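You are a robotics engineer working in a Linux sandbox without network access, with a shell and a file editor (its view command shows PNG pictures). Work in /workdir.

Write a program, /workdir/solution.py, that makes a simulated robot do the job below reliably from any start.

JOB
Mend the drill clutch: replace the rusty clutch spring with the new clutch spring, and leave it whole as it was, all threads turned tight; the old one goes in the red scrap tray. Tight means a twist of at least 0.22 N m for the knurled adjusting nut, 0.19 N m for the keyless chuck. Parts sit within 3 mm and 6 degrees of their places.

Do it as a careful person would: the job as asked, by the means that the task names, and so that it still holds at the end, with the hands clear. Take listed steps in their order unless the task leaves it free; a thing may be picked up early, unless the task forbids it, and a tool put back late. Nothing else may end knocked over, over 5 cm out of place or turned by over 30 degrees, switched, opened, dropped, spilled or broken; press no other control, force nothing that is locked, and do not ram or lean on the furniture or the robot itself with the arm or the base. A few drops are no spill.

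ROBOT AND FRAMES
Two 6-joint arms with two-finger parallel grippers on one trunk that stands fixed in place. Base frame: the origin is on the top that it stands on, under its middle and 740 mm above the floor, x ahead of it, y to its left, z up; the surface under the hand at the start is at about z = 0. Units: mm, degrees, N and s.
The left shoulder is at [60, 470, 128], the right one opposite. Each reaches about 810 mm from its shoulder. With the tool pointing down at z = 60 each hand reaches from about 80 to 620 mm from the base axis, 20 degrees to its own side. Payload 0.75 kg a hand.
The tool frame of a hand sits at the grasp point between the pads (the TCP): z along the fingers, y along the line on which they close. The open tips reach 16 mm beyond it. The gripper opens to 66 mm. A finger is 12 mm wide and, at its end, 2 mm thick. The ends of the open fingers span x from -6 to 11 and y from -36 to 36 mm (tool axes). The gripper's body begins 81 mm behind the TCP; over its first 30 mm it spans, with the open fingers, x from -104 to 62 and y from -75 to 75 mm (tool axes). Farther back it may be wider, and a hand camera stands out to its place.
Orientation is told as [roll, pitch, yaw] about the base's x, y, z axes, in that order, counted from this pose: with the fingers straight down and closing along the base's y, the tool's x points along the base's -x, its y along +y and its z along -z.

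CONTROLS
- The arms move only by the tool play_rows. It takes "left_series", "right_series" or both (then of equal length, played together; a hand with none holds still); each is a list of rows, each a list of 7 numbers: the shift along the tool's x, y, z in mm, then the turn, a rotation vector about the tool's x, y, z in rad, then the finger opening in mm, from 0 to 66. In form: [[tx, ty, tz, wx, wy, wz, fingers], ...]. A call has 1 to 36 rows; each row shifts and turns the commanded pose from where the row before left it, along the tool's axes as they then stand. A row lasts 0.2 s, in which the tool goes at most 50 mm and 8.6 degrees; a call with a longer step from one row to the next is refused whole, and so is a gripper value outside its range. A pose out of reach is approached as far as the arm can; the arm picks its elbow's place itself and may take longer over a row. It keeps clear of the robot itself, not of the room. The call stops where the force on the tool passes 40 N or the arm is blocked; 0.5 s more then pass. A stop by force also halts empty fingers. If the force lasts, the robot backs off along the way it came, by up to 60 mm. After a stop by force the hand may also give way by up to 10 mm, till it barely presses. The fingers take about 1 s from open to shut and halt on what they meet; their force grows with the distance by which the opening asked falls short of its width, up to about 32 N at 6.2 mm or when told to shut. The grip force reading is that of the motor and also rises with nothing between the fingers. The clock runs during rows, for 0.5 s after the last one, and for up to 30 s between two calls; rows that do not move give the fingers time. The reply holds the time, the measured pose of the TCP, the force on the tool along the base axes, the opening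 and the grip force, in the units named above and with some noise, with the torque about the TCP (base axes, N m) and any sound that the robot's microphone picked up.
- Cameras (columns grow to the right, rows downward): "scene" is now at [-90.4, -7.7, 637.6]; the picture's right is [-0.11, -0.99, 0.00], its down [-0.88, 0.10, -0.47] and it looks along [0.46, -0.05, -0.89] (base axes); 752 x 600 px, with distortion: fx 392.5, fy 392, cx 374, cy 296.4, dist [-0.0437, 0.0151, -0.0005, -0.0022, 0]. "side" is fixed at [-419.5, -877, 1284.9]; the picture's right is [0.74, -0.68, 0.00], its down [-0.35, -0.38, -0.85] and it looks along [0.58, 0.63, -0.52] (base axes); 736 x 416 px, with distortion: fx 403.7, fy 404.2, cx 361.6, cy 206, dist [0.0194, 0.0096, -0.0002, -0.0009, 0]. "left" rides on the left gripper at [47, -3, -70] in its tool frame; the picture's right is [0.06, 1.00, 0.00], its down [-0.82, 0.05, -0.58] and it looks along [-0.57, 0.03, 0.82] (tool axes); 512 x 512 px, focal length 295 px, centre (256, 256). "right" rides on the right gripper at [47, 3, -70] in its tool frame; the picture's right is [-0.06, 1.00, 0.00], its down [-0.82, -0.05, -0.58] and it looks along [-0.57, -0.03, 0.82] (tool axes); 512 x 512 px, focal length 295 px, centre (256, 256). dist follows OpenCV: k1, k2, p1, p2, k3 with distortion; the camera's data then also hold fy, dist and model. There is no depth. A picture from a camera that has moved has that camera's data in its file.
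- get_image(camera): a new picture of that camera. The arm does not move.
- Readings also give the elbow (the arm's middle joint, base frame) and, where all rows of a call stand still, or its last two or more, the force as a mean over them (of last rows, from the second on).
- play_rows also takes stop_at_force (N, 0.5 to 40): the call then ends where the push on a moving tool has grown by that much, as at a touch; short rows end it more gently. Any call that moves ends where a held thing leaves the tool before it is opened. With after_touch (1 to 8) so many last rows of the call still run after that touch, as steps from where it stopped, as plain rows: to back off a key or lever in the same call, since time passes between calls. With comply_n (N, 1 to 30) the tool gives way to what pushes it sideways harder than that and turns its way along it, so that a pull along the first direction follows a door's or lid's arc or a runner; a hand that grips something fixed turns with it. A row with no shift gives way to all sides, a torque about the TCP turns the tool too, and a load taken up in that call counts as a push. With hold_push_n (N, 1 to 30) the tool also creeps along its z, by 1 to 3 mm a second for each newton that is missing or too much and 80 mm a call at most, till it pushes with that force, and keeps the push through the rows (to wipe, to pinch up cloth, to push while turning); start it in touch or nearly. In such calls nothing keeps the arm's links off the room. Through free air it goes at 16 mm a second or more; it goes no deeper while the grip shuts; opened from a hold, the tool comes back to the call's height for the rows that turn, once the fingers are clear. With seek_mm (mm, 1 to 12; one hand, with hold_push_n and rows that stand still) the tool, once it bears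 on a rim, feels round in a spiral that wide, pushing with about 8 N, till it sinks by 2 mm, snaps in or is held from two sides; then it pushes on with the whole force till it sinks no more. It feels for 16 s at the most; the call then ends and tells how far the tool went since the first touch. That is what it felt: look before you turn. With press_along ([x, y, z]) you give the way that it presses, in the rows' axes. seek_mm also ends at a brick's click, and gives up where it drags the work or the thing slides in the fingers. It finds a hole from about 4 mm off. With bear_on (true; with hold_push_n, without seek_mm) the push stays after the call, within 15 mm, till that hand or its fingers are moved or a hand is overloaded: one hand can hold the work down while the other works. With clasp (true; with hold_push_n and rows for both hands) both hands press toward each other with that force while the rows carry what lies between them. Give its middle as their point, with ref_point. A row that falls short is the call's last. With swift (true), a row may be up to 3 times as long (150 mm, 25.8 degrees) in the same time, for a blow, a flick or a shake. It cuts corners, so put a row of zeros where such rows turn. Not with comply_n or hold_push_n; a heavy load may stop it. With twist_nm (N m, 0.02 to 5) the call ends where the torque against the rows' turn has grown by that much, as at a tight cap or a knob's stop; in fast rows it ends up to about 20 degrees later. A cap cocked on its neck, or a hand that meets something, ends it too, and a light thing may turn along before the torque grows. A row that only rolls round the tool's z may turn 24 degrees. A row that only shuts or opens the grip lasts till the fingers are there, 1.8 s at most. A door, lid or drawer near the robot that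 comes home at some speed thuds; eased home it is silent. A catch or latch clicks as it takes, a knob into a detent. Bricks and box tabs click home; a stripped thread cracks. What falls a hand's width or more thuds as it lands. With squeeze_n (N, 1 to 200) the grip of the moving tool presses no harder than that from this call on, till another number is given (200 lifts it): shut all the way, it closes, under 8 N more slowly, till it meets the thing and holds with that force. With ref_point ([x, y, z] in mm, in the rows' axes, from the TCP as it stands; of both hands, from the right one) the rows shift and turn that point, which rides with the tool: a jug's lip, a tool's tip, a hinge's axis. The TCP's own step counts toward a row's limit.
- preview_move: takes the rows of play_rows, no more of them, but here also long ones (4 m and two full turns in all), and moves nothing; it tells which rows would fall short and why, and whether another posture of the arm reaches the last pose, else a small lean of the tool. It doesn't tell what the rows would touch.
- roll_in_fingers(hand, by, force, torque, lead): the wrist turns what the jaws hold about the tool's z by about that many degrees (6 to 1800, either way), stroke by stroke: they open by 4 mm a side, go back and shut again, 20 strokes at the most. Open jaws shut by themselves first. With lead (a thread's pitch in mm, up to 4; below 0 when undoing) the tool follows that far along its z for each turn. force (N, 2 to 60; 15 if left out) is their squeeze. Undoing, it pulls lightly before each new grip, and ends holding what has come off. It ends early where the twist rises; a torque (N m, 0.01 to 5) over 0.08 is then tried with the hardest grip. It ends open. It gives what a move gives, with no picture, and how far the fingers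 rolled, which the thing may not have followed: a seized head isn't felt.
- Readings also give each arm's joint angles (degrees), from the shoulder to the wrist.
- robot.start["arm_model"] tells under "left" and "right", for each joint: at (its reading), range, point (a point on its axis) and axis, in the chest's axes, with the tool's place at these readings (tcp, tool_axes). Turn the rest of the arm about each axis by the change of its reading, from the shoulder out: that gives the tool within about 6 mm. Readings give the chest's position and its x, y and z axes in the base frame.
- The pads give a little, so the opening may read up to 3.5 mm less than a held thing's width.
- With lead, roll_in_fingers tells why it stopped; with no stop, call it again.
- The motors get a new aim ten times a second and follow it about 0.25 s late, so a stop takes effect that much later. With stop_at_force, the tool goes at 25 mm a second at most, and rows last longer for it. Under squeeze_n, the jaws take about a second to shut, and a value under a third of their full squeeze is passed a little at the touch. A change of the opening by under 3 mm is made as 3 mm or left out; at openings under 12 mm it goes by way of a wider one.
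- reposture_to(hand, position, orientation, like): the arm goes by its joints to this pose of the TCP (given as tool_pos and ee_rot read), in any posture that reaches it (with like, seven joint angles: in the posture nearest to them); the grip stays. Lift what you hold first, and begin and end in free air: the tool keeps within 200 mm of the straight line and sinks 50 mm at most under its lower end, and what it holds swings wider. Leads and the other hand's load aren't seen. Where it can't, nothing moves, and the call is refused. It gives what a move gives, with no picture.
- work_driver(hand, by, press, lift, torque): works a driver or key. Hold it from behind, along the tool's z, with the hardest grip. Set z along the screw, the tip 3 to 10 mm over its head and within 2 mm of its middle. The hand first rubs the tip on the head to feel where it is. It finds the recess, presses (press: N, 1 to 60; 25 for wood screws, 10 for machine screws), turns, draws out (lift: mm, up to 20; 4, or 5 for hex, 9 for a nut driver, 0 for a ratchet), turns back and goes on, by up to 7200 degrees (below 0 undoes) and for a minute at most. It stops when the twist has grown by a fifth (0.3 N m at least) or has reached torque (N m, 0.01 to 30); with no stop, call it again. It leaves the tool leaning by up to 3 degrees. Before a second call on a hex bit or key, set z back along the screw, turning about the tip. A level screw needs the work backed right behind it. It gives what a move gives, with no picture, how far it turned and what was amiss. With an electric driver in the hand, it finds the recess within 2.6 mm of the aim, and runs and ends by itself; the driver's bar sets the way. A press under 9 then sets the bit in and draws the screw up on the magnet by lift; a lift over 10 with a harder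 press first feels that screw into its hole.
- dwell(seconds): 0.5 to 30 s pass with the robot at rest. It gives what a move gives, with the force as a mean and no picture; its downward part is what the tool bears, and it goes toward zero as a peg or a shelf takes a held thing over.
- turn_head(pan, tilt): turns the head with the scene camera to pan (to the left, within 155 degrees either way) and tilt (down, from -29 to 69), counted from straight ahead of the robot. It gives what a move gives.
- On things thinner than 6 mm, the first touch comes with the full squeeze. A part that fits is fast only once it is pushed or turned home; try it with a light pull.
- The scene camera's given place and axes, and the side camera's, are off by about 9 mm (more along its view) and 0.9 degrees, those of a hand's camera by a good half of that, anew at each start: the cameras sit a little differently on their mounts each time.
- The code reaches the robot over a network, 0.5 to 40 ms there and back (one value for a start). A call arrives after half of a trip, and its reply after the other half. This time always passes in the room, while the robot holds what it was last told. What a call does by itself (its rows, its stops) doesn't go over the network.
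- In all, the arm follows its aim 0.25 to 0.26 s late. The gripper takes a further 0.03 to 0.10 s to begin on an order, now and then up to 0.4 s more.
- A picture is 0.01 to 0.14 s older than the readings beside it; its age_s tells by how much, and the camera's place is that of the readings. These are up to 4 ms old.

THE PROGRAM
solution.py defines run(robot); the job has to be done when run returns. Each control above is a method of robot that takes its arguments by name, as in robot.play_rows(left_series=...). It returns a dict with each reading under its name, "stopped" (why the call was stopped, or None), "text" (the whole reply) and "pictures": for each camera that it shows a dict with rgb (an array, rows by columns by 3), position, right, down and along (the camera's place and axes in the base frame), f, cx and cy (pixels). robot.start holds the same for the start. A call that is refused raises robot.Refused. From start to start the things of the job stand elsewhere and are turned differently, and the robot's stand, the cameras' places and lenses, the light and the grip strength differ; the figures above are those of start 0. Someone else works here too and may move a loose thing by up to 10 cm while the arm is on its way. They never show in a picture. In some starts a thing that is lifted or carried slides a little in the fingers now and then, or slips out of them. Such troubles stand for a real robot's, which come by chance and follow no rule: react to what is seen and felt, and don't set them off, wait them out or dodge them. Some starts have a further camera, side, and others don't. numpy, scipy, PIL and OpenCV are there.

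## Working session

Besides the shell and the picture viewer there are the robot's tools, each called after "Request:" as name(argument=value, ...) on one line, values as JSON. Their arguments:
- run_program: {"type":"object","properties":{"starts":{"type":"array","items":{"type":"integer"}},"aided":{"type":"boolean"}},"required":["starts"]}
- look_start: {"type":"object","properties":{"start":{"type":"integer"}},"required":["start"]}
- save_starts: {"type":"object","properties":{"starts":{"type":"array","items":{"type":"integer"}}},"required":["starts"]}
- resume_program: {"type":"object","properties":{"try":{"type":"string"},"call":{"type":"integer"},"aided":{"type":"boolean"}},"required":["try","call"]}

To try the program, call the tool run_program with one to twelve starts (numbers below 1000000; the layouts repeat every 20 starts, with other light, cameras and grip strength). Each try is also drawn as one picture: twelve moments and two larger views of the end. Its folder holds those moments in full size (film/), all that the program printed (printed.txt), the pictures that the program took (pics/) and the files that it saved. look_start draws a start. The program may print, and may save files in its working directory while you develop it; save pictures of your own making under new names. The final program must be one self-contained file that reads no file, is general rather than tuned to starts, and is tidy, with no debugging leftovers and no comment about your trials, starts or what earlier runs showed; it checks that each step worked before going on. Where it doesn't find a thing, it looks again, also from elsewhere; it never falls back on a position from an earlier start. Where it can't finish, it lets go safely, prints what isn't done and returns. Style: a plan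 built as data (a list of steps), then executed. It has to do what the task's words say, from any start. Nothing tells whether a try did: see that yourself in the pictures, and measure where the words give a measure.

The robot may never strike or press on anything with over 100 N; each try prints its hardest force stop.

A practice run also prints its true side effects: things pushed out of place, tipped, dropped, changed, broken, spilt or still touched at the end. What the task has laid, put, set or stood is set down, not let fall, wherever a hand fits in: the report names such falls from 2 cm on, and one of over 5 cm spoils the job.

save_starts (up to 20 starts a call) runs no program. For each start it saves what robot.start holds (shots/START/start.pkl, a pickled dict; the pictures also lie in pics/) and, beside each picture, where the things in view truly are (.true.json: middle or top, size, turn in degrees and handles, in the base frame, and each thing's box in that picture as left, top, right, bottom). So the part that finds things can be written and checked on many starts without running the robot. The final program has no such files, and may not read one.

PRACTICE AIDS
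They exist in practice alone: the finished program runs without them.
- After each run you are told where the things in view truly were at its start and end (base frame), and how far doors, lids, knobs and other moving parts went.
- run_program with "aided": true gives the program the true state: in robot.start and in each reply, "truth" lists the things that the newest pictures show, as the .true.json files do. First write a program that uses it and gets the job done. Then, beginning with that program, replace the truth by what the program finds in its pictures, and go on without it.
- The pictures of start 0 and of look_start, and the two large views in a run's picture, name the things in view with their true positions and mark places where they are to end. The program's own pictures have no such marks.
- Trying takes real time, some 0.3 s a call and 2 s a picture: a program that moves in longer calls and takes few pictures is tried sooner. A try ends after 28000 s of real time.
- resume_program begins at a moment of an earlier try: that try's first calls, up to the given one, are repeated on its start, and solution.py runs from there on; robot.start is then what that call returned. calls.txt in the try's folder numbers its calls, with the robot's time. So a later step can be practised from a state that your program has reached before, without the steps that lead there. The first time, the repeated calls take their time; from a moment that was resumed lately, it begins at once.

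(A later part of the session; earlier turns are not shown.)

```bash
cd /workdir; wc -l src/*; cat src/a_geom.py src/b_models.py
```

```text
  174 src/a_geom.py
  128 src/b_models.py
  287 src/c_vision.py
  364 src/d_arm.py
  263 src/e_cell.py
  545 src/f_job.py
 1761 total
"""Replace the clutch spring of a drill that stands clamped with its chuck upward.

The drill's plate and clamps are the landmark: every hand picture that shows them refines a
model of that arm and its camera. Lengths are in mm, joint angles in degrees, and poses are
4 x 4 matrices in the base frame.
"""
from dataclasses import dataclass
from itertools import product

import cv2
import numpy as np
from scipy.spatial import ConvexHull, cKDTree
from scipy.spatial.transform import Rotation


class Failure(Exception):
    """A step cannot be finished."""


class Mishap(Failure):
    """A step went wrong in a way that a new attempt may mend."""


# ---------------------------------------------------------------- geometry

UP = np.array([0.0, 0.0, 1.0])
FINGERS_DOWN = np.diag([-1.0, 1.0, -1.0])


def pose(rot=np.eye(3), pos=(0, 0, 0)):
    out = np.eye(4)
    out[:3, :3], out[:3, 3] = rot, pos
    return out


def shift(x=0.0, y=0.0, z=0.0):
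    return pose(pos=(x, y, z))


def turn(axes, degrees):
    return pose(Rotation.from_euler(axes, degrees, degrees=True).as_matrix())


def about(point, rotation):
    return shift(*point) @ rotation @ shift(*-point)


def from_axes(axes, pos):
    return pose(Rotation.from_matrix(np.transpose(axes)).as_matrix(), pos)


def inverse(frame):
    return pose(frame[:3, :3].T, -frame[:3, :3].T @ frame[:3, 3])


def apply(frame, points):
    return np.asarray(points, float) @ frame[:3, :3].T + frame[:3, 3]


def motion(step):
    """The pose for a shift followed by a rotation vector."""
    return pose(Rotation.from_rotvec(step[3:]).as_matrix(), step[:3])


def step_between(first, second):
    change = inverse(first) @ second
    return np.r_[change[:3, 3], Rotation.from_matrix(change[:3, :3]).as_rotvec()]


def adjoint(frame):
    rot = frame[:3, :3]
    return np.block([[rot, np.cross(frame[:3, 3], rot.T).T], [np.zeros((3, 3)), rot]])


def bearing(vector):
    return np.degrees(np.arctan2(vector[1], vector[0]))


def heading(frame):
    """The direction of a frame about the vertical, taken from its y axis."""
    return bearing(frame[:3, 1]) - 90


def tilt(frame):
    return np.degrees(np.arccos(min(1.0, abs(frame[2, 2]))))


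def fall(frame):
    """How far a part is tipped over, from 0 when upright to 180 when on its head."""
    return np.degrees(np.arccos(np.clip(frame[2, 2], -1, 1)))


def merit(pair):
    return pair[0]


def wrap(degrees):
    return (degrees + 180) % 360 - 180


def apart(first, second):
    """The horizontal distance between points."""
    return np.linalg.norm((first - second)[..., :2], axis=-1)


def at_height(point, z):
    return np.r_[point[:2], z]


def ramp(value, zero, one):
    return np.clip((value - zero) / (one - zero), 0, 1)


def grid(*ranges):
    return np.array(list(product(*ranges)), float)


def circle(radius, z, count=36):
    angle = np.arange(count) * 2 * np.pi / count
    return np.c_[radius * np.cos(angle), radius * np.sin(angle), np.full(count, z)]


def lathe(*profile):
    return np.vstack([circle(radius, z) for radius, z in profile])


def block(xs, ys, zs, corner=0.0):
    """The vertices of a box with rounded upright edges and a chamfered top."""
    angles = np.radians(np.add.outer([0, 90, 180, 270], [0, 30, 60, 90])).ravel()
    rays = np.c_[np.cos(angles), np.sin(angles)]
    (x0, x1), (y0, y1) = np.add(xs, [corner, -corner]), np.add(ys, [corner, -corner])
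    centres = np.repeat([[x1, y1], [x0, y1], [x0, y0], [x1, y0]], 4, axis=0)
    levels = (zs[0], corner), (zs[1] - 1, corner), (zs[1], corner - 1)
    return np.vstack([np.c_[centres + radius * rays, np.full(16, z)] for z, radius in levels])


class Solid:
    """A convex body, with the colours on both sides of its outline if that is to be traced."""

    def __init__(self, vertices, colours=None):
        self.vertices, self.colours = np.asarray(vertices, float), colours
        self.faces = np.unique(ConvexHull(self.vertices).equations.round(4), axis=0)

    def hides(self, eye, points, grow=1.0):
        gap = self.faces[:, :3] @ eye + self.faces[:, 3] - grow
        rate = (points - eye) @ self.faces[:, :3].T
        crossing = -gap / np.where(np.abs(rate) < 1e-9, 1e-9, rate)
        enters = np.where(rate < 0, crossing, 0).max(1)
        leaves = np.where(rate < 0, np.inf, crossing).min(1)
        return (enters < leaves) & (enters < 0.985)

    def distance(self, points):
        """The least that points may lie away from the body."""
        return (points @ self.faces[:, :3].T + self.faces[:, 3]).max(-1)

    def outline(self, eye, spacing):
        """Points and tangents on the silhouette, the given angle apart as seen from the eye."""
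        rays = self.vertices - eye
        rays /= np.linalg.norm(rays, axis=1)[:, None]
        ahead = rays.mean(0) / np.linalg.norm(rays.mean(0))
        across = np.cross(ahead, np.eye(3)[np.abs(ahead).argmin()])
        flat = np.c_[rays @ across, rays @ np.cross(ahead, across)]
        flat /= np.maximum(rays @ ahead, 0.02)[:, None]
        first = cv2.convexHull((1000 * flat).astype(np.float32), returnPoints=False).ravel()
        second = np.roll(first, -1)
        lengths = np.linalg.norm(rays[first] - rays[second], axis=1)
        starts = np.r_[0, np.cumsum(lengths)]
        along = np.arange(spacing / 2, starts[-1], spacing)
        side = np.searchsorted(starts, along) - 1
        tangents = self.vertices[second[side]] - self.vertices[first[side]]
        share = (along - starts[side]) / lengths[side]
        return self.vertices[first[side]] + tangents * share[:, None], tangents


# ---------------------------------------------------------------- what the things look like

# The drill's own frame has its origin on the bench under the spindle, and x along the handle.
DRILL = [
    Solid(block((-57.3, 193.5), (-70.3, 70.3), (0, 9.8), 4.9), ('grey', 'green')),
    Solid(block((-21.6, 21.6), (37.5, 50.9), (9.8, 91.7), 1.5), ('blue', 'not blue')),
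    Solid(block((-21.6, 21.6), (-50.9, -37.5), (9.8, 91.7), 1.5), ('blue', 'not blue')),
    Solid(lathe((26, 15), (31, 60), (31.5, 110), (26, 134))),
    Solid(lathe((21, 134), (7, 183))),
    Solid(block((20, 146), (-19, 19), (40, 92), 3)),
    Solid(block((30, 58), (-8, 8), (90, 112), 3)),
    Solid(block((141, 176), (-34, 34), (10, 122), 8)),
]
CLUTCH = Solid(lathe((26.5, 134), (26.5, 173), (21, 219), (12, 232), (5, 237)))
PLATE_TOP, SPINDLE_TOP = 9.8, 183.0
EDGE_BIAS = {'grey': 0.7, 'blue': 0.6, 'plain': 0.0}

# Marks are groups of points and the colour that a picture should show there.
DRILL_MARKS = [
    ('red', grid([158], [-18, 18], [75, 105])),
    ('red', grid([-12, 12], [0], [95, 112])),
    ('blue', grid([-10, 10], [-44, 44], [60, 84])),
    ('grey', grid([-44, 45, 90, 135, 180], [-58, 58], [10])),
    ('green', np.r_[grid([-45, 20, 90, 180], [-88, 88], [0]), grid([-75, 212], [-50, 50], [0])]),
    ('plain', grid([0], [0], [155, 175, 200, 222])),
]


@dataclass(eq=False)
class Tray:
    name: str
    colour: str
    size: tuple

    def __post_init__(self):
        x, y, z = np.divide(self.size, [2, 2, 1])
        level = (z + TRAY_FLOOR) / 2
        self.body = Solid(block((-x, x), (-y, y), (0, z), 2))
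        walls = [((-x, x), (s * y, s * (y - 3))) for s in (1, -1)]
        walls += [((s * x, s * (x - 3)), (-y, y)) for s in (1, -1)]
        self.solids = [Solid(grid(xs, ys, (0, z))) for xs, ys in walls]
        self.marks = [
            (self.colour, grid([10 - x, 0, x - 10], [10 - y, 0, y - 10], [level])),
            ('not ' + self.colour, np.r_[grid([-x - 15, x + 15], [10 - y, 0, y - 10], [level]),
                                         grid([10 - x, 0, x - 10], [-y - 15, y + 15], [level])]),
            ('green', grid([-x - 18, x + 18], [-y - 18, y + 18], [0])),
        ]


TRAY_FLOOR = 4.0
SCRAP_TRAY = Tray('scrap tray', 'red', (110, 130, 25))
SPARES_TRAY = Tray('spares tray', 'blue', (90, 110, 12))

# The foot of the robot's camera mast, and the mast with the space under it, in the base frame.
MAST = [Solid(lathe((50, 0), (50, 120)) - [10, 0, 0]),
        Solid(np.r_[lathe((28, 0), (28, 120)) - [10, 0, 0], lathe((28, 0), (28, 580)) - [170, 0, 0]])]

WIDE_OPEN = 66.0

# One finger's silhouette in the tool frame, with y counted from its pad.
FINGER = np.array([[-19.75, 5.1, -35], [-1.14, -0.09, 16], [9.16, 0.11, 16], [14.6, 16, -15]])
FINGER_BODY = Solid([*FINGER[1:3], [-33, 8.7, -70], [23, 41, -64], [-36, 70, -70], [23, 70, -70]])


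def hand_points(closed, opened):
    """Points on the hand and on the way of its fingers, with the room that each of them needs."""
    def both(*spans):
        return np.r_[spans, np.negative(spans)] / 2

    ways = both(closed + 2, (closed + opened) / 2, opened + 3)
    return np.r_[grid([-4, 1, 6, 11], ways, [16, 8], [3]),
                 grid([-10, 1, 12], both(opened + 20), [0], [4]),
                 grid([-20, 0, 20], both(opened + 10, opened + 52), [-35], [6]),
                 grid(np.linspace(-104, 70, 7), np.linspace(-75, 75, 6), [-78, -120], [10]),
                 grid([-45, 45], [-45, 45], [-160, -210], [10])]


@dataclass(eq=False)
class Part:
    """A round part, described upright with its foot at the origin."""
    name: str
    colour: str
    profile: tuple          # (radius, z) of its outside
    rims: tuple             # (radius, z) of the circles that show as edges
    face: tuple             # radius and z of a band on its top
    seat: float             # z of its foot when the drill is whole
    entered: float          # z of its foot when it lies loose on the spindle
    tips: float             # z of the fingertips on it while it is carried
    turning_tips: float = 0
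    squeeze: float = 40
    vagueness: float = 3    # how far off its height may look in a picture
    likeness: float = 1.3   # the merit from which a thing on the bench is taken for it
    pitch: float = 0
    tight: float = 0
    telltales: tuple = ()   # colour, radius, z and weight of the bands that tell its ends apart

    def __post_init__(self):
        self.body = Solid(lathe(*self.profile))
        self.solids = [self.body]
        self.radius, self.height = np.max(self.profile, axis=0)
        self.middle = self.height / 2 * UP
        self.turned_over = about(self.middle, turn('y', 180))
        self.opening = min(WIDE_OPEN, 2 * self.radius + 20)
        around = self.radius + 4 + self.height / 6
        self.marks = [(self.colour, circle(*self.face, 16)),
                      ('not ' + self.colour, circle(around, self.height / 2, 16)),
                      ('not ' + self.colour, circle(around + 6, self.height / 2, 16))]

    def resting(self, fall, direction=0.0):
        """Its pose on a floor with its middle over the origin, tipped over toward a direction."""
        tipped = turn('yz', [fall, direction]) @ shift(*-self.middle)
        return shift(z=-apply(tipped, self.body.vertices)[:, 2].min()) @ tipped


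CHUCK = Part('chuck', 'dark', ((20, 0), (20.8, 17), (20.8, 44), (11, 58), (5, 63)),
             ((20, 0), (19, 45.5), (11, 58)), (17, 20),
             seat=174, entered=179, tips=14, turning_tips=14, pitch=1.27, tight=0.19,
             telltales=(('light', 16, 51.5, 0.2),))
COLLAR = Part('collar', 'dark', ((26.5, 0), (26.5, 35), (26, 39)),
              ((26.3, 0), (26, 39), (9, 39)), (17, 39), seat=134, entered=135, tips=6,
              telltales=(('light', 27, 6.5, 0.8), ('black', 17, 0, 0.2), ('black', 17, 39, -0.2)))
NUT = Part('adjusting nut', 'brass', ((19.8, 0), (19.8, 12)),
           ((19.6, 0), (19.6, 12), (11.5, 12)), (15.5, 12),
           seat=156, entered=168, tips=2, turning_tips=-3, pitch=2, tight=0.22)
OLD_SPRING, NEW_SPRING = (
    Part(name, colour, ((16, 0), (16, 15)), ((15.5, 1), (15.8, 14), (12.8, 14)), (14.3, 14),
         seat=140, entered=140, tips=3, squeeze=15, vagueness=6, likeness=1.1)
    for name, colour in (('rusty spring', 'rust'), ('new spring', 'plain')))
```

```bash
cd /workdir; cat src/c_vision.py
```

```text
# ---------------------------------------------------------------- pictures

GOOD_MATCH = 0.3


class Picture:
    """A picture with its colours balanced on the green mat and sorted into classes."""

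    def __init__(self, data):
        rgb = np.asarray(data['rgb'], np.float32).copy()
        red, green, blue = rgb[::3, ::3].reshape(-1, 3).T
        mat = (green > 1.5 * red) & (green > 1.08 * blue) & (green > 45)
        if mat.sum() > 500:
            rgb *= np.float32([54, 110, 88]) / np.median(np.c_[red, green, blue][mat], axis=0)
        red, green, blue = cv2.split(cv2.GaussianBlur(rgb, (0, 0), 0.7))
        cool, bluish = (green - red) / (green + red + 12), (blue - green) / (blue + green + 12)
        brightness = (red + green + blue) / 3
        plain = ramp(np.abs(cool), 0.2, 0.13) * ramp(np.abs(bluish), 0.16, 0.1)
        classes = {
            'green': ramp(cool, 0.13, 0.2) * ramp(bluish, 0.02, -0.03),
            'blue': ramp(bluish, 0.09, 0.16) * ramp(cool, 0.05, 0.12),
            'red': ramp(cool, -0.28, -0.38),
            'brass': ramp(bluish, -0.2, -0.3) * ramp(cool, -0.3, -0.22),
            'rust': ramp(cool, -0.12, -0.18) * ramp(cool, -0.46, -0.38),
            'plain': plain,
            'grey': plain * ramp(brightness, 60, 80),
            'dark': plain * ramp(brightness, 125, 105),
            'light': ramp(brightness, 80, 130),
            'black': ramp(brightness, 32, 22),
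        }
        classes['coloured'] = np.max([classes[name] for name in ('green', 'blue', 'red')], axis=0)
        self.classes = {**classes, **{'not ' + name: 1 - c for name, c in classes.items()}}
        self.rgb, self.cool = rgb, cool
        self.size = np.array(rgb.shape[1::-1])
        self.focal = np.array([data['f'], data.get('fy', data['f'])], float)
        self.centre = np.array([data['cx'], data['cy']]) - 0.5
        self.distortion = data.get('dist')
        self.pose = from_axes([data['right'], data['down'], data['along']], data['position'])
        self.blockers = []  # solids in front of the scene, each with its pose in camera axes
        self.clear = np.ones(rgb.shape[:2], bool)

    def project(self, points):
        """Pixels of points that are given in the camera's axes."""
        flat = np.clip(points[..., :2] / np.maximum(points[..., 2:], 1e-3), -3, 3)
        if self.distortion is not None:
            k1, k2, p1, p2 = self.distortion[:4]
            x, y = flat[..., :1], flat[..., 1:]
            r2 = np.minimum(x * x + y * y, 2)
            flat = (flat * (1 + k1 * r2 + k2 * r2 * r2 + 2 * p1 * y + 2 * p2 * x)
                    + r2 * np.array([p2, p1]))
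        return self.centre + self.focal * flat

    def within(self, pixels):
        return ((pixels > 3) & (pixels < self.size - 4)).all(-1)

    def sample(self, image, pixels):
        """Interpolate an image at a table of pixels."""
        return cv2.remap(image, pixels.astype(np.float32), None, cv2.INTER_LINEAR,
                         borderMode=cv2.BORDER_REPLICATE)

    def share(self, colour, points):
        """How far each group of points in the base frame shows a colour; unseen ones add doubt."""
        pixels = self.project(apply(inverse(self.pose), points))
        x, y = np.moveaxis(np.clip(pixels.round().astype(int), 0, self.size - 1), -1, 0)
        seen = self.within(pixels) & self.clear[y, x]
        return np.average(np.where(seen, self.classes[colour][y, x], 0.3), axis=-1,
                          weights=np.where(seen, 1, 0.25))

    def mask(self, blockers):
        """Rule out the pixels that these solids cover."""
        pixels = grid(*(np.arange(2, length, 4) for length in self.size))
        far = 1000 * np.c_[(pixels - self.centre) / self.focal, np.ones(len(pixels))]
        coarse = self.unblocked(far, blockers).reshape(self.size[0] // 4, -1).T
        self.clear &= coarse.repeat(4, axis=0).repeat(4, axis=1)

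    def unblocked(self, points, blockers=None):
        free = self.within(self.project(points))
        for solid, frame in blockers or self.blockers:
            back = np.linalg.inv(frame)
            free &= ~solid.hides(back[:3, 3], apply(back, points), 1.5)
        return free

    def normals(self, points, tangents):
        along = self.project(points + 1e-3 * tangents) - self.project(points)
        return along[:, ::-1] * [1, -1] / (np.linalg.norm(along, axis=1)[:, None] + 1e-12)

    def trace(self, pixels, normals, colours, reach):
        """Find the border of two colours along each normal; tell where, and whether it is."""
        offsets = np.arange(-reach - 4, reach + 5)
        lines = pixels[:, None] + normals[:, None] * offsets[:, None]
        inner, outer = (self.sample(self.classes[colour], lines) for colour in colours)
        gate = ((inner[:, :-8] + inner[:, 1:-7] + inner[:, 2:-6])
                * (outer[:, 6:-2] + outer[:, 7:-1] + outer[:, 8:]) / 9)
        shades = self.sample(self.rgb, lines)
        jump = np.linalg.norm(shades[:, 5:-3] - shades[:, 3:-5], axis=2)
        jump /= jump.max(1, keepdims=True) + 1e-6
        merit = (gate > 0.6) * (gate + 0.5 * jump) * (1 - 0.3 * np.abs(offsets[4:-4]) / reach)
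        found = pixels + normals * offsets[4:-4][merit.argmax(1)][:, None]
        image = 100 * self.cool if colours[0] == 'grey' else self.rgb
        for _ in range(2):
            lines = found[:, None] + normals[:, None] * np.arange(-3.5, 3.6, 0.5)[:, None]
            shades = np.atleast_3d(self.sample(image, lines))
            shades = shades - shades[:, :3].mean(1, keepdims=True)
            span = shades[:, -3:].mean(1, keepdims=True)
            crossed = np.clip((shades * span).sum(2) / ((span * span).sum(2) + 1e-6), 0, 1)
            found = found + normals * 0.5 * (0.5 - crossed[:, 2:-2]).sum(1, keepdims=True)
        return found - normals * EDGE_BIAS[colours[0]], (merit.max(1) > 0) & self.within(found)

    def edge_tensor(self, blur):
        smooth = cv2.GaussianBlur(np.sqrt(self.rgb), (0, 0), blur)
        dx, dy = (cv2.Sobel(smooth, -1, *order, scale=blur / 8) for order in ((1, 0), (0, 1)))
        return np.dstack([(dx * dx).sum(2), (dx * dy).sum(2), (dy * dy).sum(2)])


def search(picture, marks, places, yaws=(0,)):
    """The score and pose of the best among these places and yaws for a thing's marks."""
    best = 0.0, None
    for yaw in yaws:
        scores = np.mean([picture.share(colour, places[:, None] + apply(turn('z', yaw), points))
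                          for colour, points in marks], axis=0)
        if best[1] is None or scores.max() > best[0]:
            top = places[scores.argmax()]
            alike = (scores > scores.max() - 0.01) & (apart(places, top) < 20)
            best = scores.max(), shift(*places[alike].mean(0)) @ turn('z', yaw)
    return best


def places_near(centre, reach, spacing):
    offsets = np.arange(-reach, reach + spacing / 2, spacing)
    return centre + grid(offsets, offsets, [0])


def fit_outline(picture, body, colour, place, reach, margin):
    """Slide a body till its outline best parts its colour from the rest; returns score and pose."""
    eye = apply(inverse(place), picture.pose[:3, 3])
    spacing = np.ptp(body.vertices[:, 0]) / 10 / np.linalg.norm(eye)
    points, runs = body.outline(eye, spacing)
    out = np.cross(runs, points - eye)
    side = np.sign((out * (points - body.vertices.mean(0))).sum(1))
    out *= (margin * side / np.linalg.norm(out, axis=1))[:, None]
    rot = place[:3, :3]
    marks = [(colour, (points - out) @ rot.T), ('not ' + colour, (points + out) @ rot.T)]
    score, found = search(picture, marks, places_near(place[:3, 3], reach, margin))
    return score, pose(rot, found[:3, 3])


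def fit_tray(picture, tray, place):
    """Refine a tray's place and heading; returns score and pose."""
    for reach, margin, swings in (42, 6, range(0, 180, 10)), (6, 3, range(-6, 7, 2)):
        score, place = max((fit_outline(picture, tray.body, tray.colour, place @ turn('z', swing),
                                        reach, margin) for swing in swings), key=merit)
    return score, place


def drill_curves(picture, camera):
    """The visible outlines of the plate and clamps for a camera in the drill's frame."""
    eye = camera[:3, 3]
    for solid in DRILL:
        if solid.colours:
            points, tangents = solid.outline(eye, 4 / picture.focal[0])
            seen = picture.unblocked(apply(inverse(camera), points))
            for other in *DRILL, CLUTCH:
                if other is not solid:
                    seen &= ~other.hides(eye, points)
            yield points[seen], tangents[seen], solid.colours


def finger_curves(opening):
    """The outlines of both fingers in the tool frame."""
    shares = np.linspace(0, 0.95, 30), np.linspace(0.2, 0.8, 5), np.linspace(0.08, 1, 22)
    for side in 1, -1:
        corners = (FINGER + [0, opening / 2, 0]) * [1, side, 1]
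        for start, run, share in zip(corners, np.diff(corners, axis=0), shares):
            tangents = np.tile(run * side, (len(share), 1))
            yield start + run * share[:, None], tangents, ('plain', 'coloured')


@dataclass
class Fix:
    """A measured camera pose, its information matrix, and the edge points behind it."""
    camera: np.ndarray
    information: np.ndarray
    support: int
    expected: int


def fit_camera(picture, curves, guess, reaches, spread=(15, 0.1)):
    """Move the camera from a guess till the curves for that camera lie on their edges."""
    prior = np.diag(np.repeat(spread, 3) ** -2.0)
    camera = guess
    for reach in reaches:
        matches, expected = [], 0
        for points, tangents, colours in curves(camera):
            if len(points):
                local = apply(inverse(camera), points)
                normals = picture.normals(local, tangents @ camera[:3, :3])
                found, good = picture.trace(picture.project(local), normals, colours, reach)
                matches.append(np.c_[points, found, normals][good])
                expected += len(points)
        if sum(map(len, matches)) < 12:
            return Fix(guess, np.zeros((6, 6)), 0, expected)
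        points, found, normals = np.split(np.vstack(matches), [3, 5], axis=1)
        for sweep in range(5):
            local = apply(inverse(camera), points)
            miss = ((picture.project(local) - found) * normals).sum(1)
            slope = np.c_[normals, -(normals * local[:, :2]).sum(1) / local[:, 2]]
            slope *= picture.focal[0] / local[:, 2:]
            jacobian = -np.c_[slope, np.cross(local, slope)]
            weight = (1 + (miss / max(0.6, reach / (2 + sweep))) ** 2) ** -2 * 40 / (1 + reach ** 2)
            information = jacobian.T @ (jacobian * weight[:, None])
            pull = jacobian.T @ (weight * miss) + prior @ step_between(guess, camera)
            camera = camera @ motion(-np.linalg.solve(information + prior, pull))
    return Fix(camera, information, int((np.abs(miss) < 1).sum()), expected)


def fit_camera_widely(picture, curves, guess, swing):
    """Fit from several guesses, turned by up to swing (rad), and keep the best supported."""
    turns = (0, 0), (swing, 0), (-swing, 0), (0, swing), (0, -swing)
    return max((fit_camera(picture, curves, guess @ motion(np.r_[0, 0, 0, by, 0]),
                           (24, 16, 10, 6, 4, 3)) for by in turns), key=lambda fix: fix.support)


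def fit_part(picture, part, guess, slack):
    """Match a part's rims and outline near a guess of its pose in the camera's axes.

    slack limits the search along the part's x, y and z, and in degrees about its y.
    Returns the mean edge strength (0 to 1) and the pose.
    """
    slack = np.array(slack, float)
    pixel = np.linalg.norm(guess[:3, 3]) / picture.focal[0]
    best, reach, quality = np.zeros(4), slack, 0.0
    for blur in 2.4, 1.4, 0.9:
        placed = guess @ shift(*best[:3]) @ turn('y', best[3])
        eye = inverse(placed)[:3, 3]
        points = np.vstack([circle(radius, z, 48) for radius, z in part.rims])
        tangents = np.cross(UP, points)
        seen = ~part.body.hides(eye, points, -0.7)
        flanks, runs = part.body.outline(eye, 0.02)
        steep = np.abs(runs[:, 2]) > 5
        points, tangents = np.r_[points[seen], flanks[steep]], np.r_[tangents[seen], runs[steep]]
        seen = picture.unblocked(apply(placed, points))
        if seen.sum() < 20:
            return 0.0, guess
        points = points[seen]
        nx, ny = picture.normals(apply(placed, points), tangents[seen] @ placed[:3, :3].T).T
        across, along = np.c_[nx * nx, 2 * nx * ny, ny * ny], np.c_[ny * ny, -2 * nx * ny, nx * nx]
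        spacing = blur ** 1.5 * pixel * np.array([0.8, 0.8, 1.2, 2.5])
        counts = np.minimum(np.ceil(reach / spacing), 20)
        trials = best + grid(*(np.arange(-n, n + 1) for n in counts)) * reach / np.maximum(counts, 1)
        tensor, scores = picture.edge_tensor(blur), []
        for batch in np.array_split(trials, len(trials) // 1000 + 1):
            rots = Rotation.from_rotvec(np.radians(batch[:, 3:]) * [0, 1, 0]).as_matrix()
            moved = points @ rots.transpose(0, 2, 1) + batch[:, None, :3]
            edges = picture.sample(tensor, picture.project(apply(guess, moved)))
            strong, weak = (np.sqrt(np.abs((edges * way).sum(2))) for way in (across, along))
            strength = np.maximum(strong - weak, 0)
            scores.append((strength / (strength + 0.4)).mean(1))
        scores = np.concatenate(scores)
        favoured = scores - 0.01 * ((trials / np.maximum(slack, 1)) ** 2).sum(1)
        best, quality = trials[favoured.argmax()], scores[favoured.argmax()]
        reach = np.minimum(slack, 1.3 * spacing)
    return quality, guess @ shift(*best[:3]) @ turn('y', best[3])


def fit_resting(picture, part, near):
    """The merit and pose of a loose part near a place, be it upright, lying or on its head."""
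    def rated(place, reach, margin):
        score, place = fit_outline(picture, part.body, part.colour, place, reach, margin)
        eye = apply(inverse(place), picture.pose[:3, 3])
        for colour, radius, z, weight in part.telltales:
            band = circle(radius, z, 90)
            seen = ~part.body.hides(eye, band, -0.7)
            if seen.any():
                score += weight * seen.mean() * picture.share(colour, apply(place, band[seen]))
        return score, place

    results = []
    for tipped in (0, 90, 180) if part.telltales else (0, 90):
        directions, swings = (range(0, 360, 15), range(-10, 11, 4)) if tipped == 90 else ([0], [0])
        _, place = max((rated(shift(*near) @ part.resting(tipped, direction), 15 + part.height / 2, 3)
                        for direction in directions), key=merit)
        score, place = max((rated(about(apply(place, part.middle), turn('z', swing)) @ place, 3, 1.5)
                            for swing in swings), key=merit)
        quality, _ = fit_part(picture, part, inverse(picture.pose) @ place, (2, 2, 2, 0))
        results.append((score + quality, place))
    note('resting', part.name, [round(float(r[0]), 2) for r in results]) #DEV
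    return max(results, key=merit)
```

```bash
cd /workdir; cat src/d_arm.py
```

```text
# ---------------------------------------------------------------- the arms

MOVING_JOINTS = [0, 1, 3, 4, 5, 6]
FINGERTIPS = np.array([0.0, 0.0, 16.0])
STRETCH = 598.0  # the longest useful distance from shoulder to wrist
ROLL_LIMIT = 172.0
WRIST_LIMITS = np.array([110, 121])
STIFFNESS = np.array([3000, 3700, 3500, 3000, 4000, np.inf])  # N mm per degree

# The arm model's unknowns: joint offsets, the shoulder's place and lean, the camera's mount.
MODEL_SPREAD = np.r_[6, 2, 2, 5, 2, 3, 40, 40, 4, np.radians([0.6, 0.6, 0.3]),
                     4, 4, 4, np.radians([0.6] * 3)]


class Arm:
    """One arm: its true pose as calibrated from pictures, and moves that allow for its play."""

    def __init__(self, cell, side):
        start, sign = cell.robot.start, 1 if side == 'left' else -1
        model = start['arm_model'][side]
        chest = from_axes(start['chest axes'], start['chest position'])
        self.cell, self.side = cell, side
        self.pivots = apply(chest, np.array(model['point'])[MOVING_JOINTS])
        axes = np.array(model['axis'])[MOVING_JOINTS] @ chest[:3, :3].T
        self.signs = np.r_[np.sign(axes[0, 2]), 1, 1, 1, 1, np.sign(axes[5, 2])]
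        self.axes = axes * (self.signs / np.linalg.norm(axes, axis=1))[:, None]
        self.zero = self.signs * np.take(model['at'], MOVING_JOINTS)
        self.zero_tool = chest @ from_axes(model['tool_axes'], model['tcp'])
        self.shoulder = self.pivots[1]
        self.hand_length = np.linalg.norm(self.zero_tool[:3, 3] - self.pivots[4])
        self.design_mount = shift(47.2, -2.9 * sign, -70.2) @ turn('xyz', [-35.1, 0, 90 - 3.45 * sign])
        self.model = np.zeros(18)
        self.drill_fixes, self.finger_fixes = [], []
        self.read(start)
        self.goal, self.aim, self.in_step = self.joints, self.joints, False
        self.trim = np.zeros(3)  # what is added to the command to make up for a load
        self.opening = WIDE_OPEN
        self.part = self.hold = None  # what is in the fingers, and its pose in the tool frame
        self.spin = 0.0  # how far that part is turned against the tool

    # Kinematics

    def forward(self, joints):
        """The nominal tool pose, and its Jacobian in the tool's axes per degree."""
        rots = Rotation.from_rotvec(self.axes * np.radians(joints - self.zero)[:, None]).as_matrix()
        link, axes, pivots = np.eye(4), [], []
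        for rot, axis, pivot in zip(rots, self.axes, self.pivots):
            axes.append(link[:3, :3] @ axis)
            pivots.append(apply(link, pivot))
            link = link @ pose(rot, pivot - rot @ pivot)
        tool = link @ self.zero_tool
        rates = np.cross(axes, tool[:3, 3] - pivots) @ tool[:3, :3], axes @ tool[:3, :3]
        return tool, np.radians(np.hstack(rates).T)

    def backward(self, target, seed):
        joints, scale = np.array(seed, float), np.repeat([1, 200], 3)
        for _ in range(40):
            tool, jacobian = self.forward(joints)
            jacobian *= scale[:, None]
            change = np.linalg.solve(jacobian.T @ jacobian + 1e-3 * np.eye(6),
                                     jacobian.T @ (scale * step_between(tool, target)))
            joints += change * min(1, 12 / (np.abs(change).max() + 1e-9))
            if np.abs(change).max() < 1e-3:
                break
        return joints

    @property
    def stand(self):
        return about(self.shoulder, motion(self.model[6:12]))

    @property
    def mount(self):
        return self.design_mount @ motion(self.model[12:])

    def tool_at(self, joints):
        return self.stand @ self.forward(joints + self.model[:6])[0]

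    @property
    def tool(self):
        return self.tool_at(self.joints)

    @property
    def point(self):
        """What is steered, in the tool frame: the foot of a held part, else the fingertips."""
        return FINGERTIPS if self.part is None else self.hold[:3, 3]

    def azimuth(self, position):
        return bearing(position - apply(self.stand, self.shoulder))

    def wrist(self, target):
        return apply(inverse(self.stand) @ target, [0, 0, -self.hand_length])

    def reaches(self, target):
        return np.linalg.norm(self.wrist(target) - self.shoulder) < STRETCH

    def posture(self, target):
        """The joint readings for a tool pose, or None if that is too far or bends the wrist too much."""
        if not self.reaches(target):
            return None
        azimuth = self.azimuth(apply(target, self.point))
        seed = [azimuth, 0, 80, 0, 85, wrap(heading(target) - azimuth)]
        joints = self.backward(inverse(self.stand) @ target, seed) - self.model[:6]
        return joints if (np.abs(joints[3:5]) < WRIST_LIMITS).all() else None

    def can_take(self, target):
        """Whether the arm can take a tool pose, with some roll to spare and clear of its shoulder."""
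        joints = self.posture(target)
        return (joints is not None and abs(joints[5]) < ROLL_LIMIT - 4
                and apart(self.wrist(target), self.shoulder) > 140)

    def underside(self, tool):
        """The height of the lowest point of the hand and its load at a tool pose."""
        points = hand_points(0, WIDE_OPEN)[:, :3]
        if self.part is not None:
            points = np.r_[points, apply(self.hold, self.part.body.vertices)]
        return apply(tool, points)[:, 2].min()

    def upright(self, position, roll=0.0):
        """An upright frame at a position that faces away from the shoulder, but for the roll."""
        return shift(*position) @ turn('z', self.azimuth(position) + roll)

    def hand_pose(self, tips, roll=0.0, lean=0.0, pad=3.0):
        """The tool pose with the fingertips at a place, so far along their pads or lower edges."""
        return (self.upright(tips, roll) @ turn('y', -lean) @ pose(FINGERS_DOWN)
                @ shift(*-FINGERTIPS) @ shift(x=-pad - lean / 8))

    def carry_pose(self, place):
        """The tool pose that holds the part at a pose."""
        return place @ inverse(self.hold)

    @property
    def slant(self):
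        """The lean of the hand at which the held part is upright."""
        return np.degrees(np.arctan2(-self.hold[0, 2], -self.hold[2, 2]))

    def lean_for(self, tips):
        """The least outward lean with which the fingertips reach a place."""
        return next((lean for lean in range(45) if self.reaches(self.hand_pose(tips, 0, lean))), 90)

    def joints_for(self, target):
        """The joint readings for a tool pose, which leans outward if it is out of reach."""
        point = apply(target, self.point)
        pivot = self.upright(point)
        for lean in np.arange(0, 90, 0.5):
            joints = self.posture(pivot @ turn('y', -lean) @ inverse(pivot) @ target)
            if joints is not None:
                return joints
        raise Mishap(f'the {self.side} arm does not reach {point.round()}')

    # Calibration

    def calibrate(self):
        """Fit the arm's model to all camera fixes, trusting those from like postures most."""
        def weights(fix, mm, degrees):
            floor = np.diag(np.repeat([mm, np.radians(degrees)], 3) ** -2.0)
            return floor - floor @ np.linalg.solve(fix.information + floor, floor)

        for _ in range(3):
            terms, mount, stand = [], self.mount, self.stand
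            for fix in self.finger_fixes:
                terms.append((np.eye(6, 18, 12), step_between(mount, fix.camera),
                              weights(fix, 0.3, 0.2)))
            for joints, fix in self.drill_fixes:
                tool, rates = self.forward(joints + self.model[:6])
                camera = stand @ tool @ mount
                unlike = np.linalg.norm((joints - self.joints) * [1, 1, 0.7, 1, 0.7, 0.15])
                jacobian = np.c_[adjoint(inverse(mount)) @ rates,
                                 adjoint(inverse(camera) @ shift(*self.shoulder)), np.eye(6)]
                terms.append((jacobian, step_between(camera, fix.camera),
                              weights(fix, 0.3 + 0.015 * unlike, 0.07 + 0.003 * unlike)))
            normal, pull = np.diag(MODEL_SPREAD ** -2), -self.model / MODEL_SPREAD ** 2
            for jacobian, miss, weight in terms:
                weight = weight / np.sqrt(1 + miss @ weight @ miss / 12)
                normal += jacobian.T @ weight @ jacobian
                pull += jacobian.T @ weight @ miss
            self.model += np.linalg.solve(normal, pull)

    def look(self):
        """Take a picture, and learn from the fingers and the drill in it."""
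        picture = self.cell.picture(self.side)
        if self.part is None and len(self.finger_fixes) < 6:
            self.learn_fingers(picture)
        view = inverse(self.mount)
        picture.blockers = [(FINGER_BODY, view @ np.diag([1, side, 1, 1]) @ shift(y=self.width / 2))
                            for side in (1, -1)]
        if self.part is not None:
            picture.blockers.append((self.part.body, view @ self.hold))
        picture.pose = self.tool @ self.mount
        picture.mask(picture.blockers)
        if self.cell.drill is not None:
            self.learn_drill(picture, self.cell.drill)
        picture.pose = self.tool @ self.mount
        del picture.blockers[2:]
        if self.drill_fixes:
            drill = inverse(picture.pose) @ self.cell.drill
            picture.mask([(solid, drill) for solid in (*DRILL[1:], CLUTCH)])
            self.cell.learn_bench(picture)
        return picture

    def learn_fingers(self, picture):
        def curves(_):
            return finger_curves(self.width)

        if self.finger_fixes:
            fix = fit_camera(picture, curves, self.mount, (8, 5, 3), (4, 0.01))
        else:
            fix = fit_camera(picture, curves, self.mount, (40, 28, 18, 10, 5, 3), (4, 0.01))
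        note('finger fix', fix.support) #DEV
        if fix.support > 45:
            self.finger_fixes.append(fix)
            self.calibrate()

    def learn_drill(self, picture, drill):
        if self.drill_fixes:
            fix = fit_camera(picture, lambda camera: drill_curves(picture, camera),
                             inverse(drill) @ picture.pose,
                             (16, 10, 6, 4, 3) if len(self.drill_fixes) < 4 else (7, 4, 3))
        else:
            fix = sight_drill(picture, places_near(drill[:3, 3], 72, 12),
                              heading(drill) + np.arange(-16, 17, 8))
        note('drill', fix.support, fix.expected, lambda: fixerr(self, drill @ fix.camera, picture)) #DEV
        if fix.support > 0.55 * fix.expected + (10 if len(self.drill_fixes) > 2 else 20):
            fix.camera = drill @ fix.camera
            self.drill_fixes.append((self.joints, fix))
            self.calibrate()

    # Readings and commands

    def read(self, reply):
        told = turn('xyz', reply[self.side + '_ee_rot']) @ pose(FINGERS_DOWN)
        told[:3, 3] = reply[self.side + '_tool_pos']
        angles = np.take(reply[self.side + '_joint angles'], MOVING_JOINTS)
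        self.joints = self.backward(told, self.signs * angles)
        self.width = reply[self.side + '_width']
        self.twist = reply[self.side + '_torque'][2]

    def send(self, rows, **options):
        """Play rows; returns why they were stopped, or None."""
        for first in range(0, len(rows), 36):
            series = np.array(rows[first:first + 36], float).tolist()
            reply = self.cell.call('play_rows', **{self.side + '_series': series}, **options)
            if reply['stopped'] or 'short by' in reply['text']:
                self.goal, self.in_step = self.joints, False
                return reply['stopped'] or 'out of reach'
        return None

    def command(self, aim):
        """Set the commanded posture outright; rows only add to it, and their errors add up."""
        tool = self.forward(aim)[0]
        angles = Rotation.from_matrix(tool[:3, :3] @ FINGERS_DOWN).as_euler('xyz', degrees=True)
        self.in_step = False
        reply = self.cell.call('reposture_to', hand=self.side, position=tool[:3, 3].tolist(),
                               orientation=angles.tolist(),
                               like=np.insert(self.signs * aim, 2, 0).tolist())
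        if reply['stopped']:
            raise Mishap(f'the {self.side} arm was stopped: {reply["stopped"]}')
        self.aim, self.in_step = aim, True

    def get_in_step(self):
        """Make the commanded posture known again after a stop."""
        if not self.in_step:
            self.goal, self.trim = self.joints, np.zeros(3)
            self.command(self.aim_for(self.goal, self.goal))

    def aim_for(self, goal, now, push=0.0):
        """The command that brings the sagging, sticking joints to a goal and then pushes down."""
        tool, jacobian = self.forward(goal)
        far = (np.linalg.norm((tool[:3, 3] - self.shoulder)[:2]) - 400) / 100
        droop = np.array([0, -0.88 - 0.25 * far, -0.49 - 0.06 * far, 0, 0.04, 0])
        play = np.array([0.19, 0.74 + 0.19 * far, 0.47, 0.2, 0.25, 0.2])
        lead = play * np.clip((goal - now) / [0.05, 0.1, 0.15, 0.08, 0.3, 0.1], -1, 1)
        load = np.degrees(jacobian[:3].T @ (-push * tool[2, :3])) / STIFFNESS
        trim = np.linalg.solve(jacobian, np.r_[self.trim @ tool[:3, :3], 0, 0, 0])
        aim = goal + droop + lead + load + trim
        aim[5] = np.clip(aim[5], -ROLL_LIMIT, ROLL_LIMIT)
        return aim

    def rows_to(self, aim):
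        """The rows from the present command to a new one."""
        first, last = self.forward(self.aim)[0], self.forward(aim)[0]
        count = int(max(np.linalg.norm(last[:3, 3] - first[:3, 3]) / 45,
                        np.abs(aim - self.aim)[3:].sum() / 8,
                        np.degrees(np.linalg.norm(step_between(first, last)[3:])) / 8)) + 1
        tools = [self.forward(joints)[0] for joints in np.linspace(self.aim, aim, count + 1)]
        self.aim = aim
        return [[*step_between(*pair), self.opening] for pair in zip(tools, tools[1:])]

    def between(self, first, second, share):
        """The joints on the way between two postures, with the tool going round the shoulder."""
        x, y, z = np.transpose([self.forward(joints)[0][:3, 3] - self.shoulder
                                for joints in (first, second)])
        radius, angle, height = np.array([np.hypot(x, y), np.unwrap(np.arctan2(y, x)), z]) @ [
            1 - share, share]
        joints = first + (second - first) * share
        tool = self.forward(joints)[0]
        tool[:3, 3] = self.shoulder + [radius * np.cos(angle), radius * np.sin(angle), height]
        return self.backward(tool, joints)

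    def move(self, *targets, pace=30.0, push=0.0):
        """Go through tool poses at a pace in mm a row."""
        self.get_in_step()
        rows, now = [], self.joints
        for target in targets:
            begin, self.goal = now, self.joints_for(target)
            way = self.forward(self.goal)[0][:3, 3] - self.forward(begin)[0][:3, 3]
            count = int(np.linalg.norm(way) / pace) + 1
            for share in np.arange(1, count + 1) / count:
                joints = self.between(begin, self.goal, share)
                rows += self.rows_to(self.aim_for(joints, now, push))
                now = joints
        rows += [[0] * 6 + [self.opening]] * (len(rows) > 2)
        stop = self.send(rows)
        note('move', self.side, len(rows), apply(self.tool, self.point), 'miss', self.miss(target), self.goal - self.joints, stop) #DEV
        if stop:
            raise Mishap(f'the {self.side} arm was stopped: {stop}')

    def miss(self, target):
        return apply(self.tool, self.point) - apply(target, self.point)

    def settle(self, target, within=0.8, height=1.5, tries=4):
        """Correct the pose in free air till the steered point is on its target."""
        self.goal = self.joints_for(target)
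        for _ in range(tries):
            self.command(self.aim_for(self.goal, self.joints))
            miss = self.miss(target)
            note('settle', self.side, apply(self.tool, self.point), 'miss', miss, self.goal - self.joints, 'trim', self.trim) #DEV
            if np.hypot(*miss[:2]) < within and abs(miss[2]) < height:
                break
            self.trim = np.clip(self.trim - 0.4 * miss, -4, 4)

    def roll_to(self, angle, rise=0.0, push=0.0, **options):
        """Turn the wrist joint, anticlockwise from above as it grows; returns why it stopped."""
        self.get_in_step()
        rows = self.rows_to(self.aim_for(self.goal, self.goal, push))
        degrees = angle - self.aim[5]
        count = int(abs(degrees) / 21) + 1
        rows += [[0, 0, -rise / count, 0, 0, -np.radians(degrees / count), self.opening]] * count
        rolled = np.r_[self.goal[:5], angle], np.r_[self.aim[:5], angle]
        self.goal, self.aim = (self.backward(self.forward(joints)[0] @ shift(z=-rise), joints)
                               for joints in rolled)
        stop = self.send(rows, **options)
        note('roll', self.side, angle, round(self.joints[5], 1), apply(self.tool, self.point), self.goal - self.joints, 'w', self.width, 'T', self.twist, stop) #DEV
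        return stop

    def relax(self):
        """Stop pressing on anything, without moving."""
        self.get_in_step()
        self.goal = self.joints
        self.send(self.rows_to(self.aim_for(self.goal, self.goal)))

    def fingers(self, opening, **options):
        if opening != self.opening:
            self.opening = opening
            self.send([[0] * 6 + [opening]], **options)
            note('fingers', opening, self.width, apply(self.tool, FINGERTIPS)) #DEV


def sight_drill(picture, places, yaws):
    """Search for the drill by its colours, then fix the camera in the drill's frame."""
    _, rough = search(picture, DRILL_MARKS, places, yaws)
    return fit_camera_widely(picture, lambda camera: drill_curves(picture, camera),
                             inverse(rough) @ picture.pose, 0.03)
```

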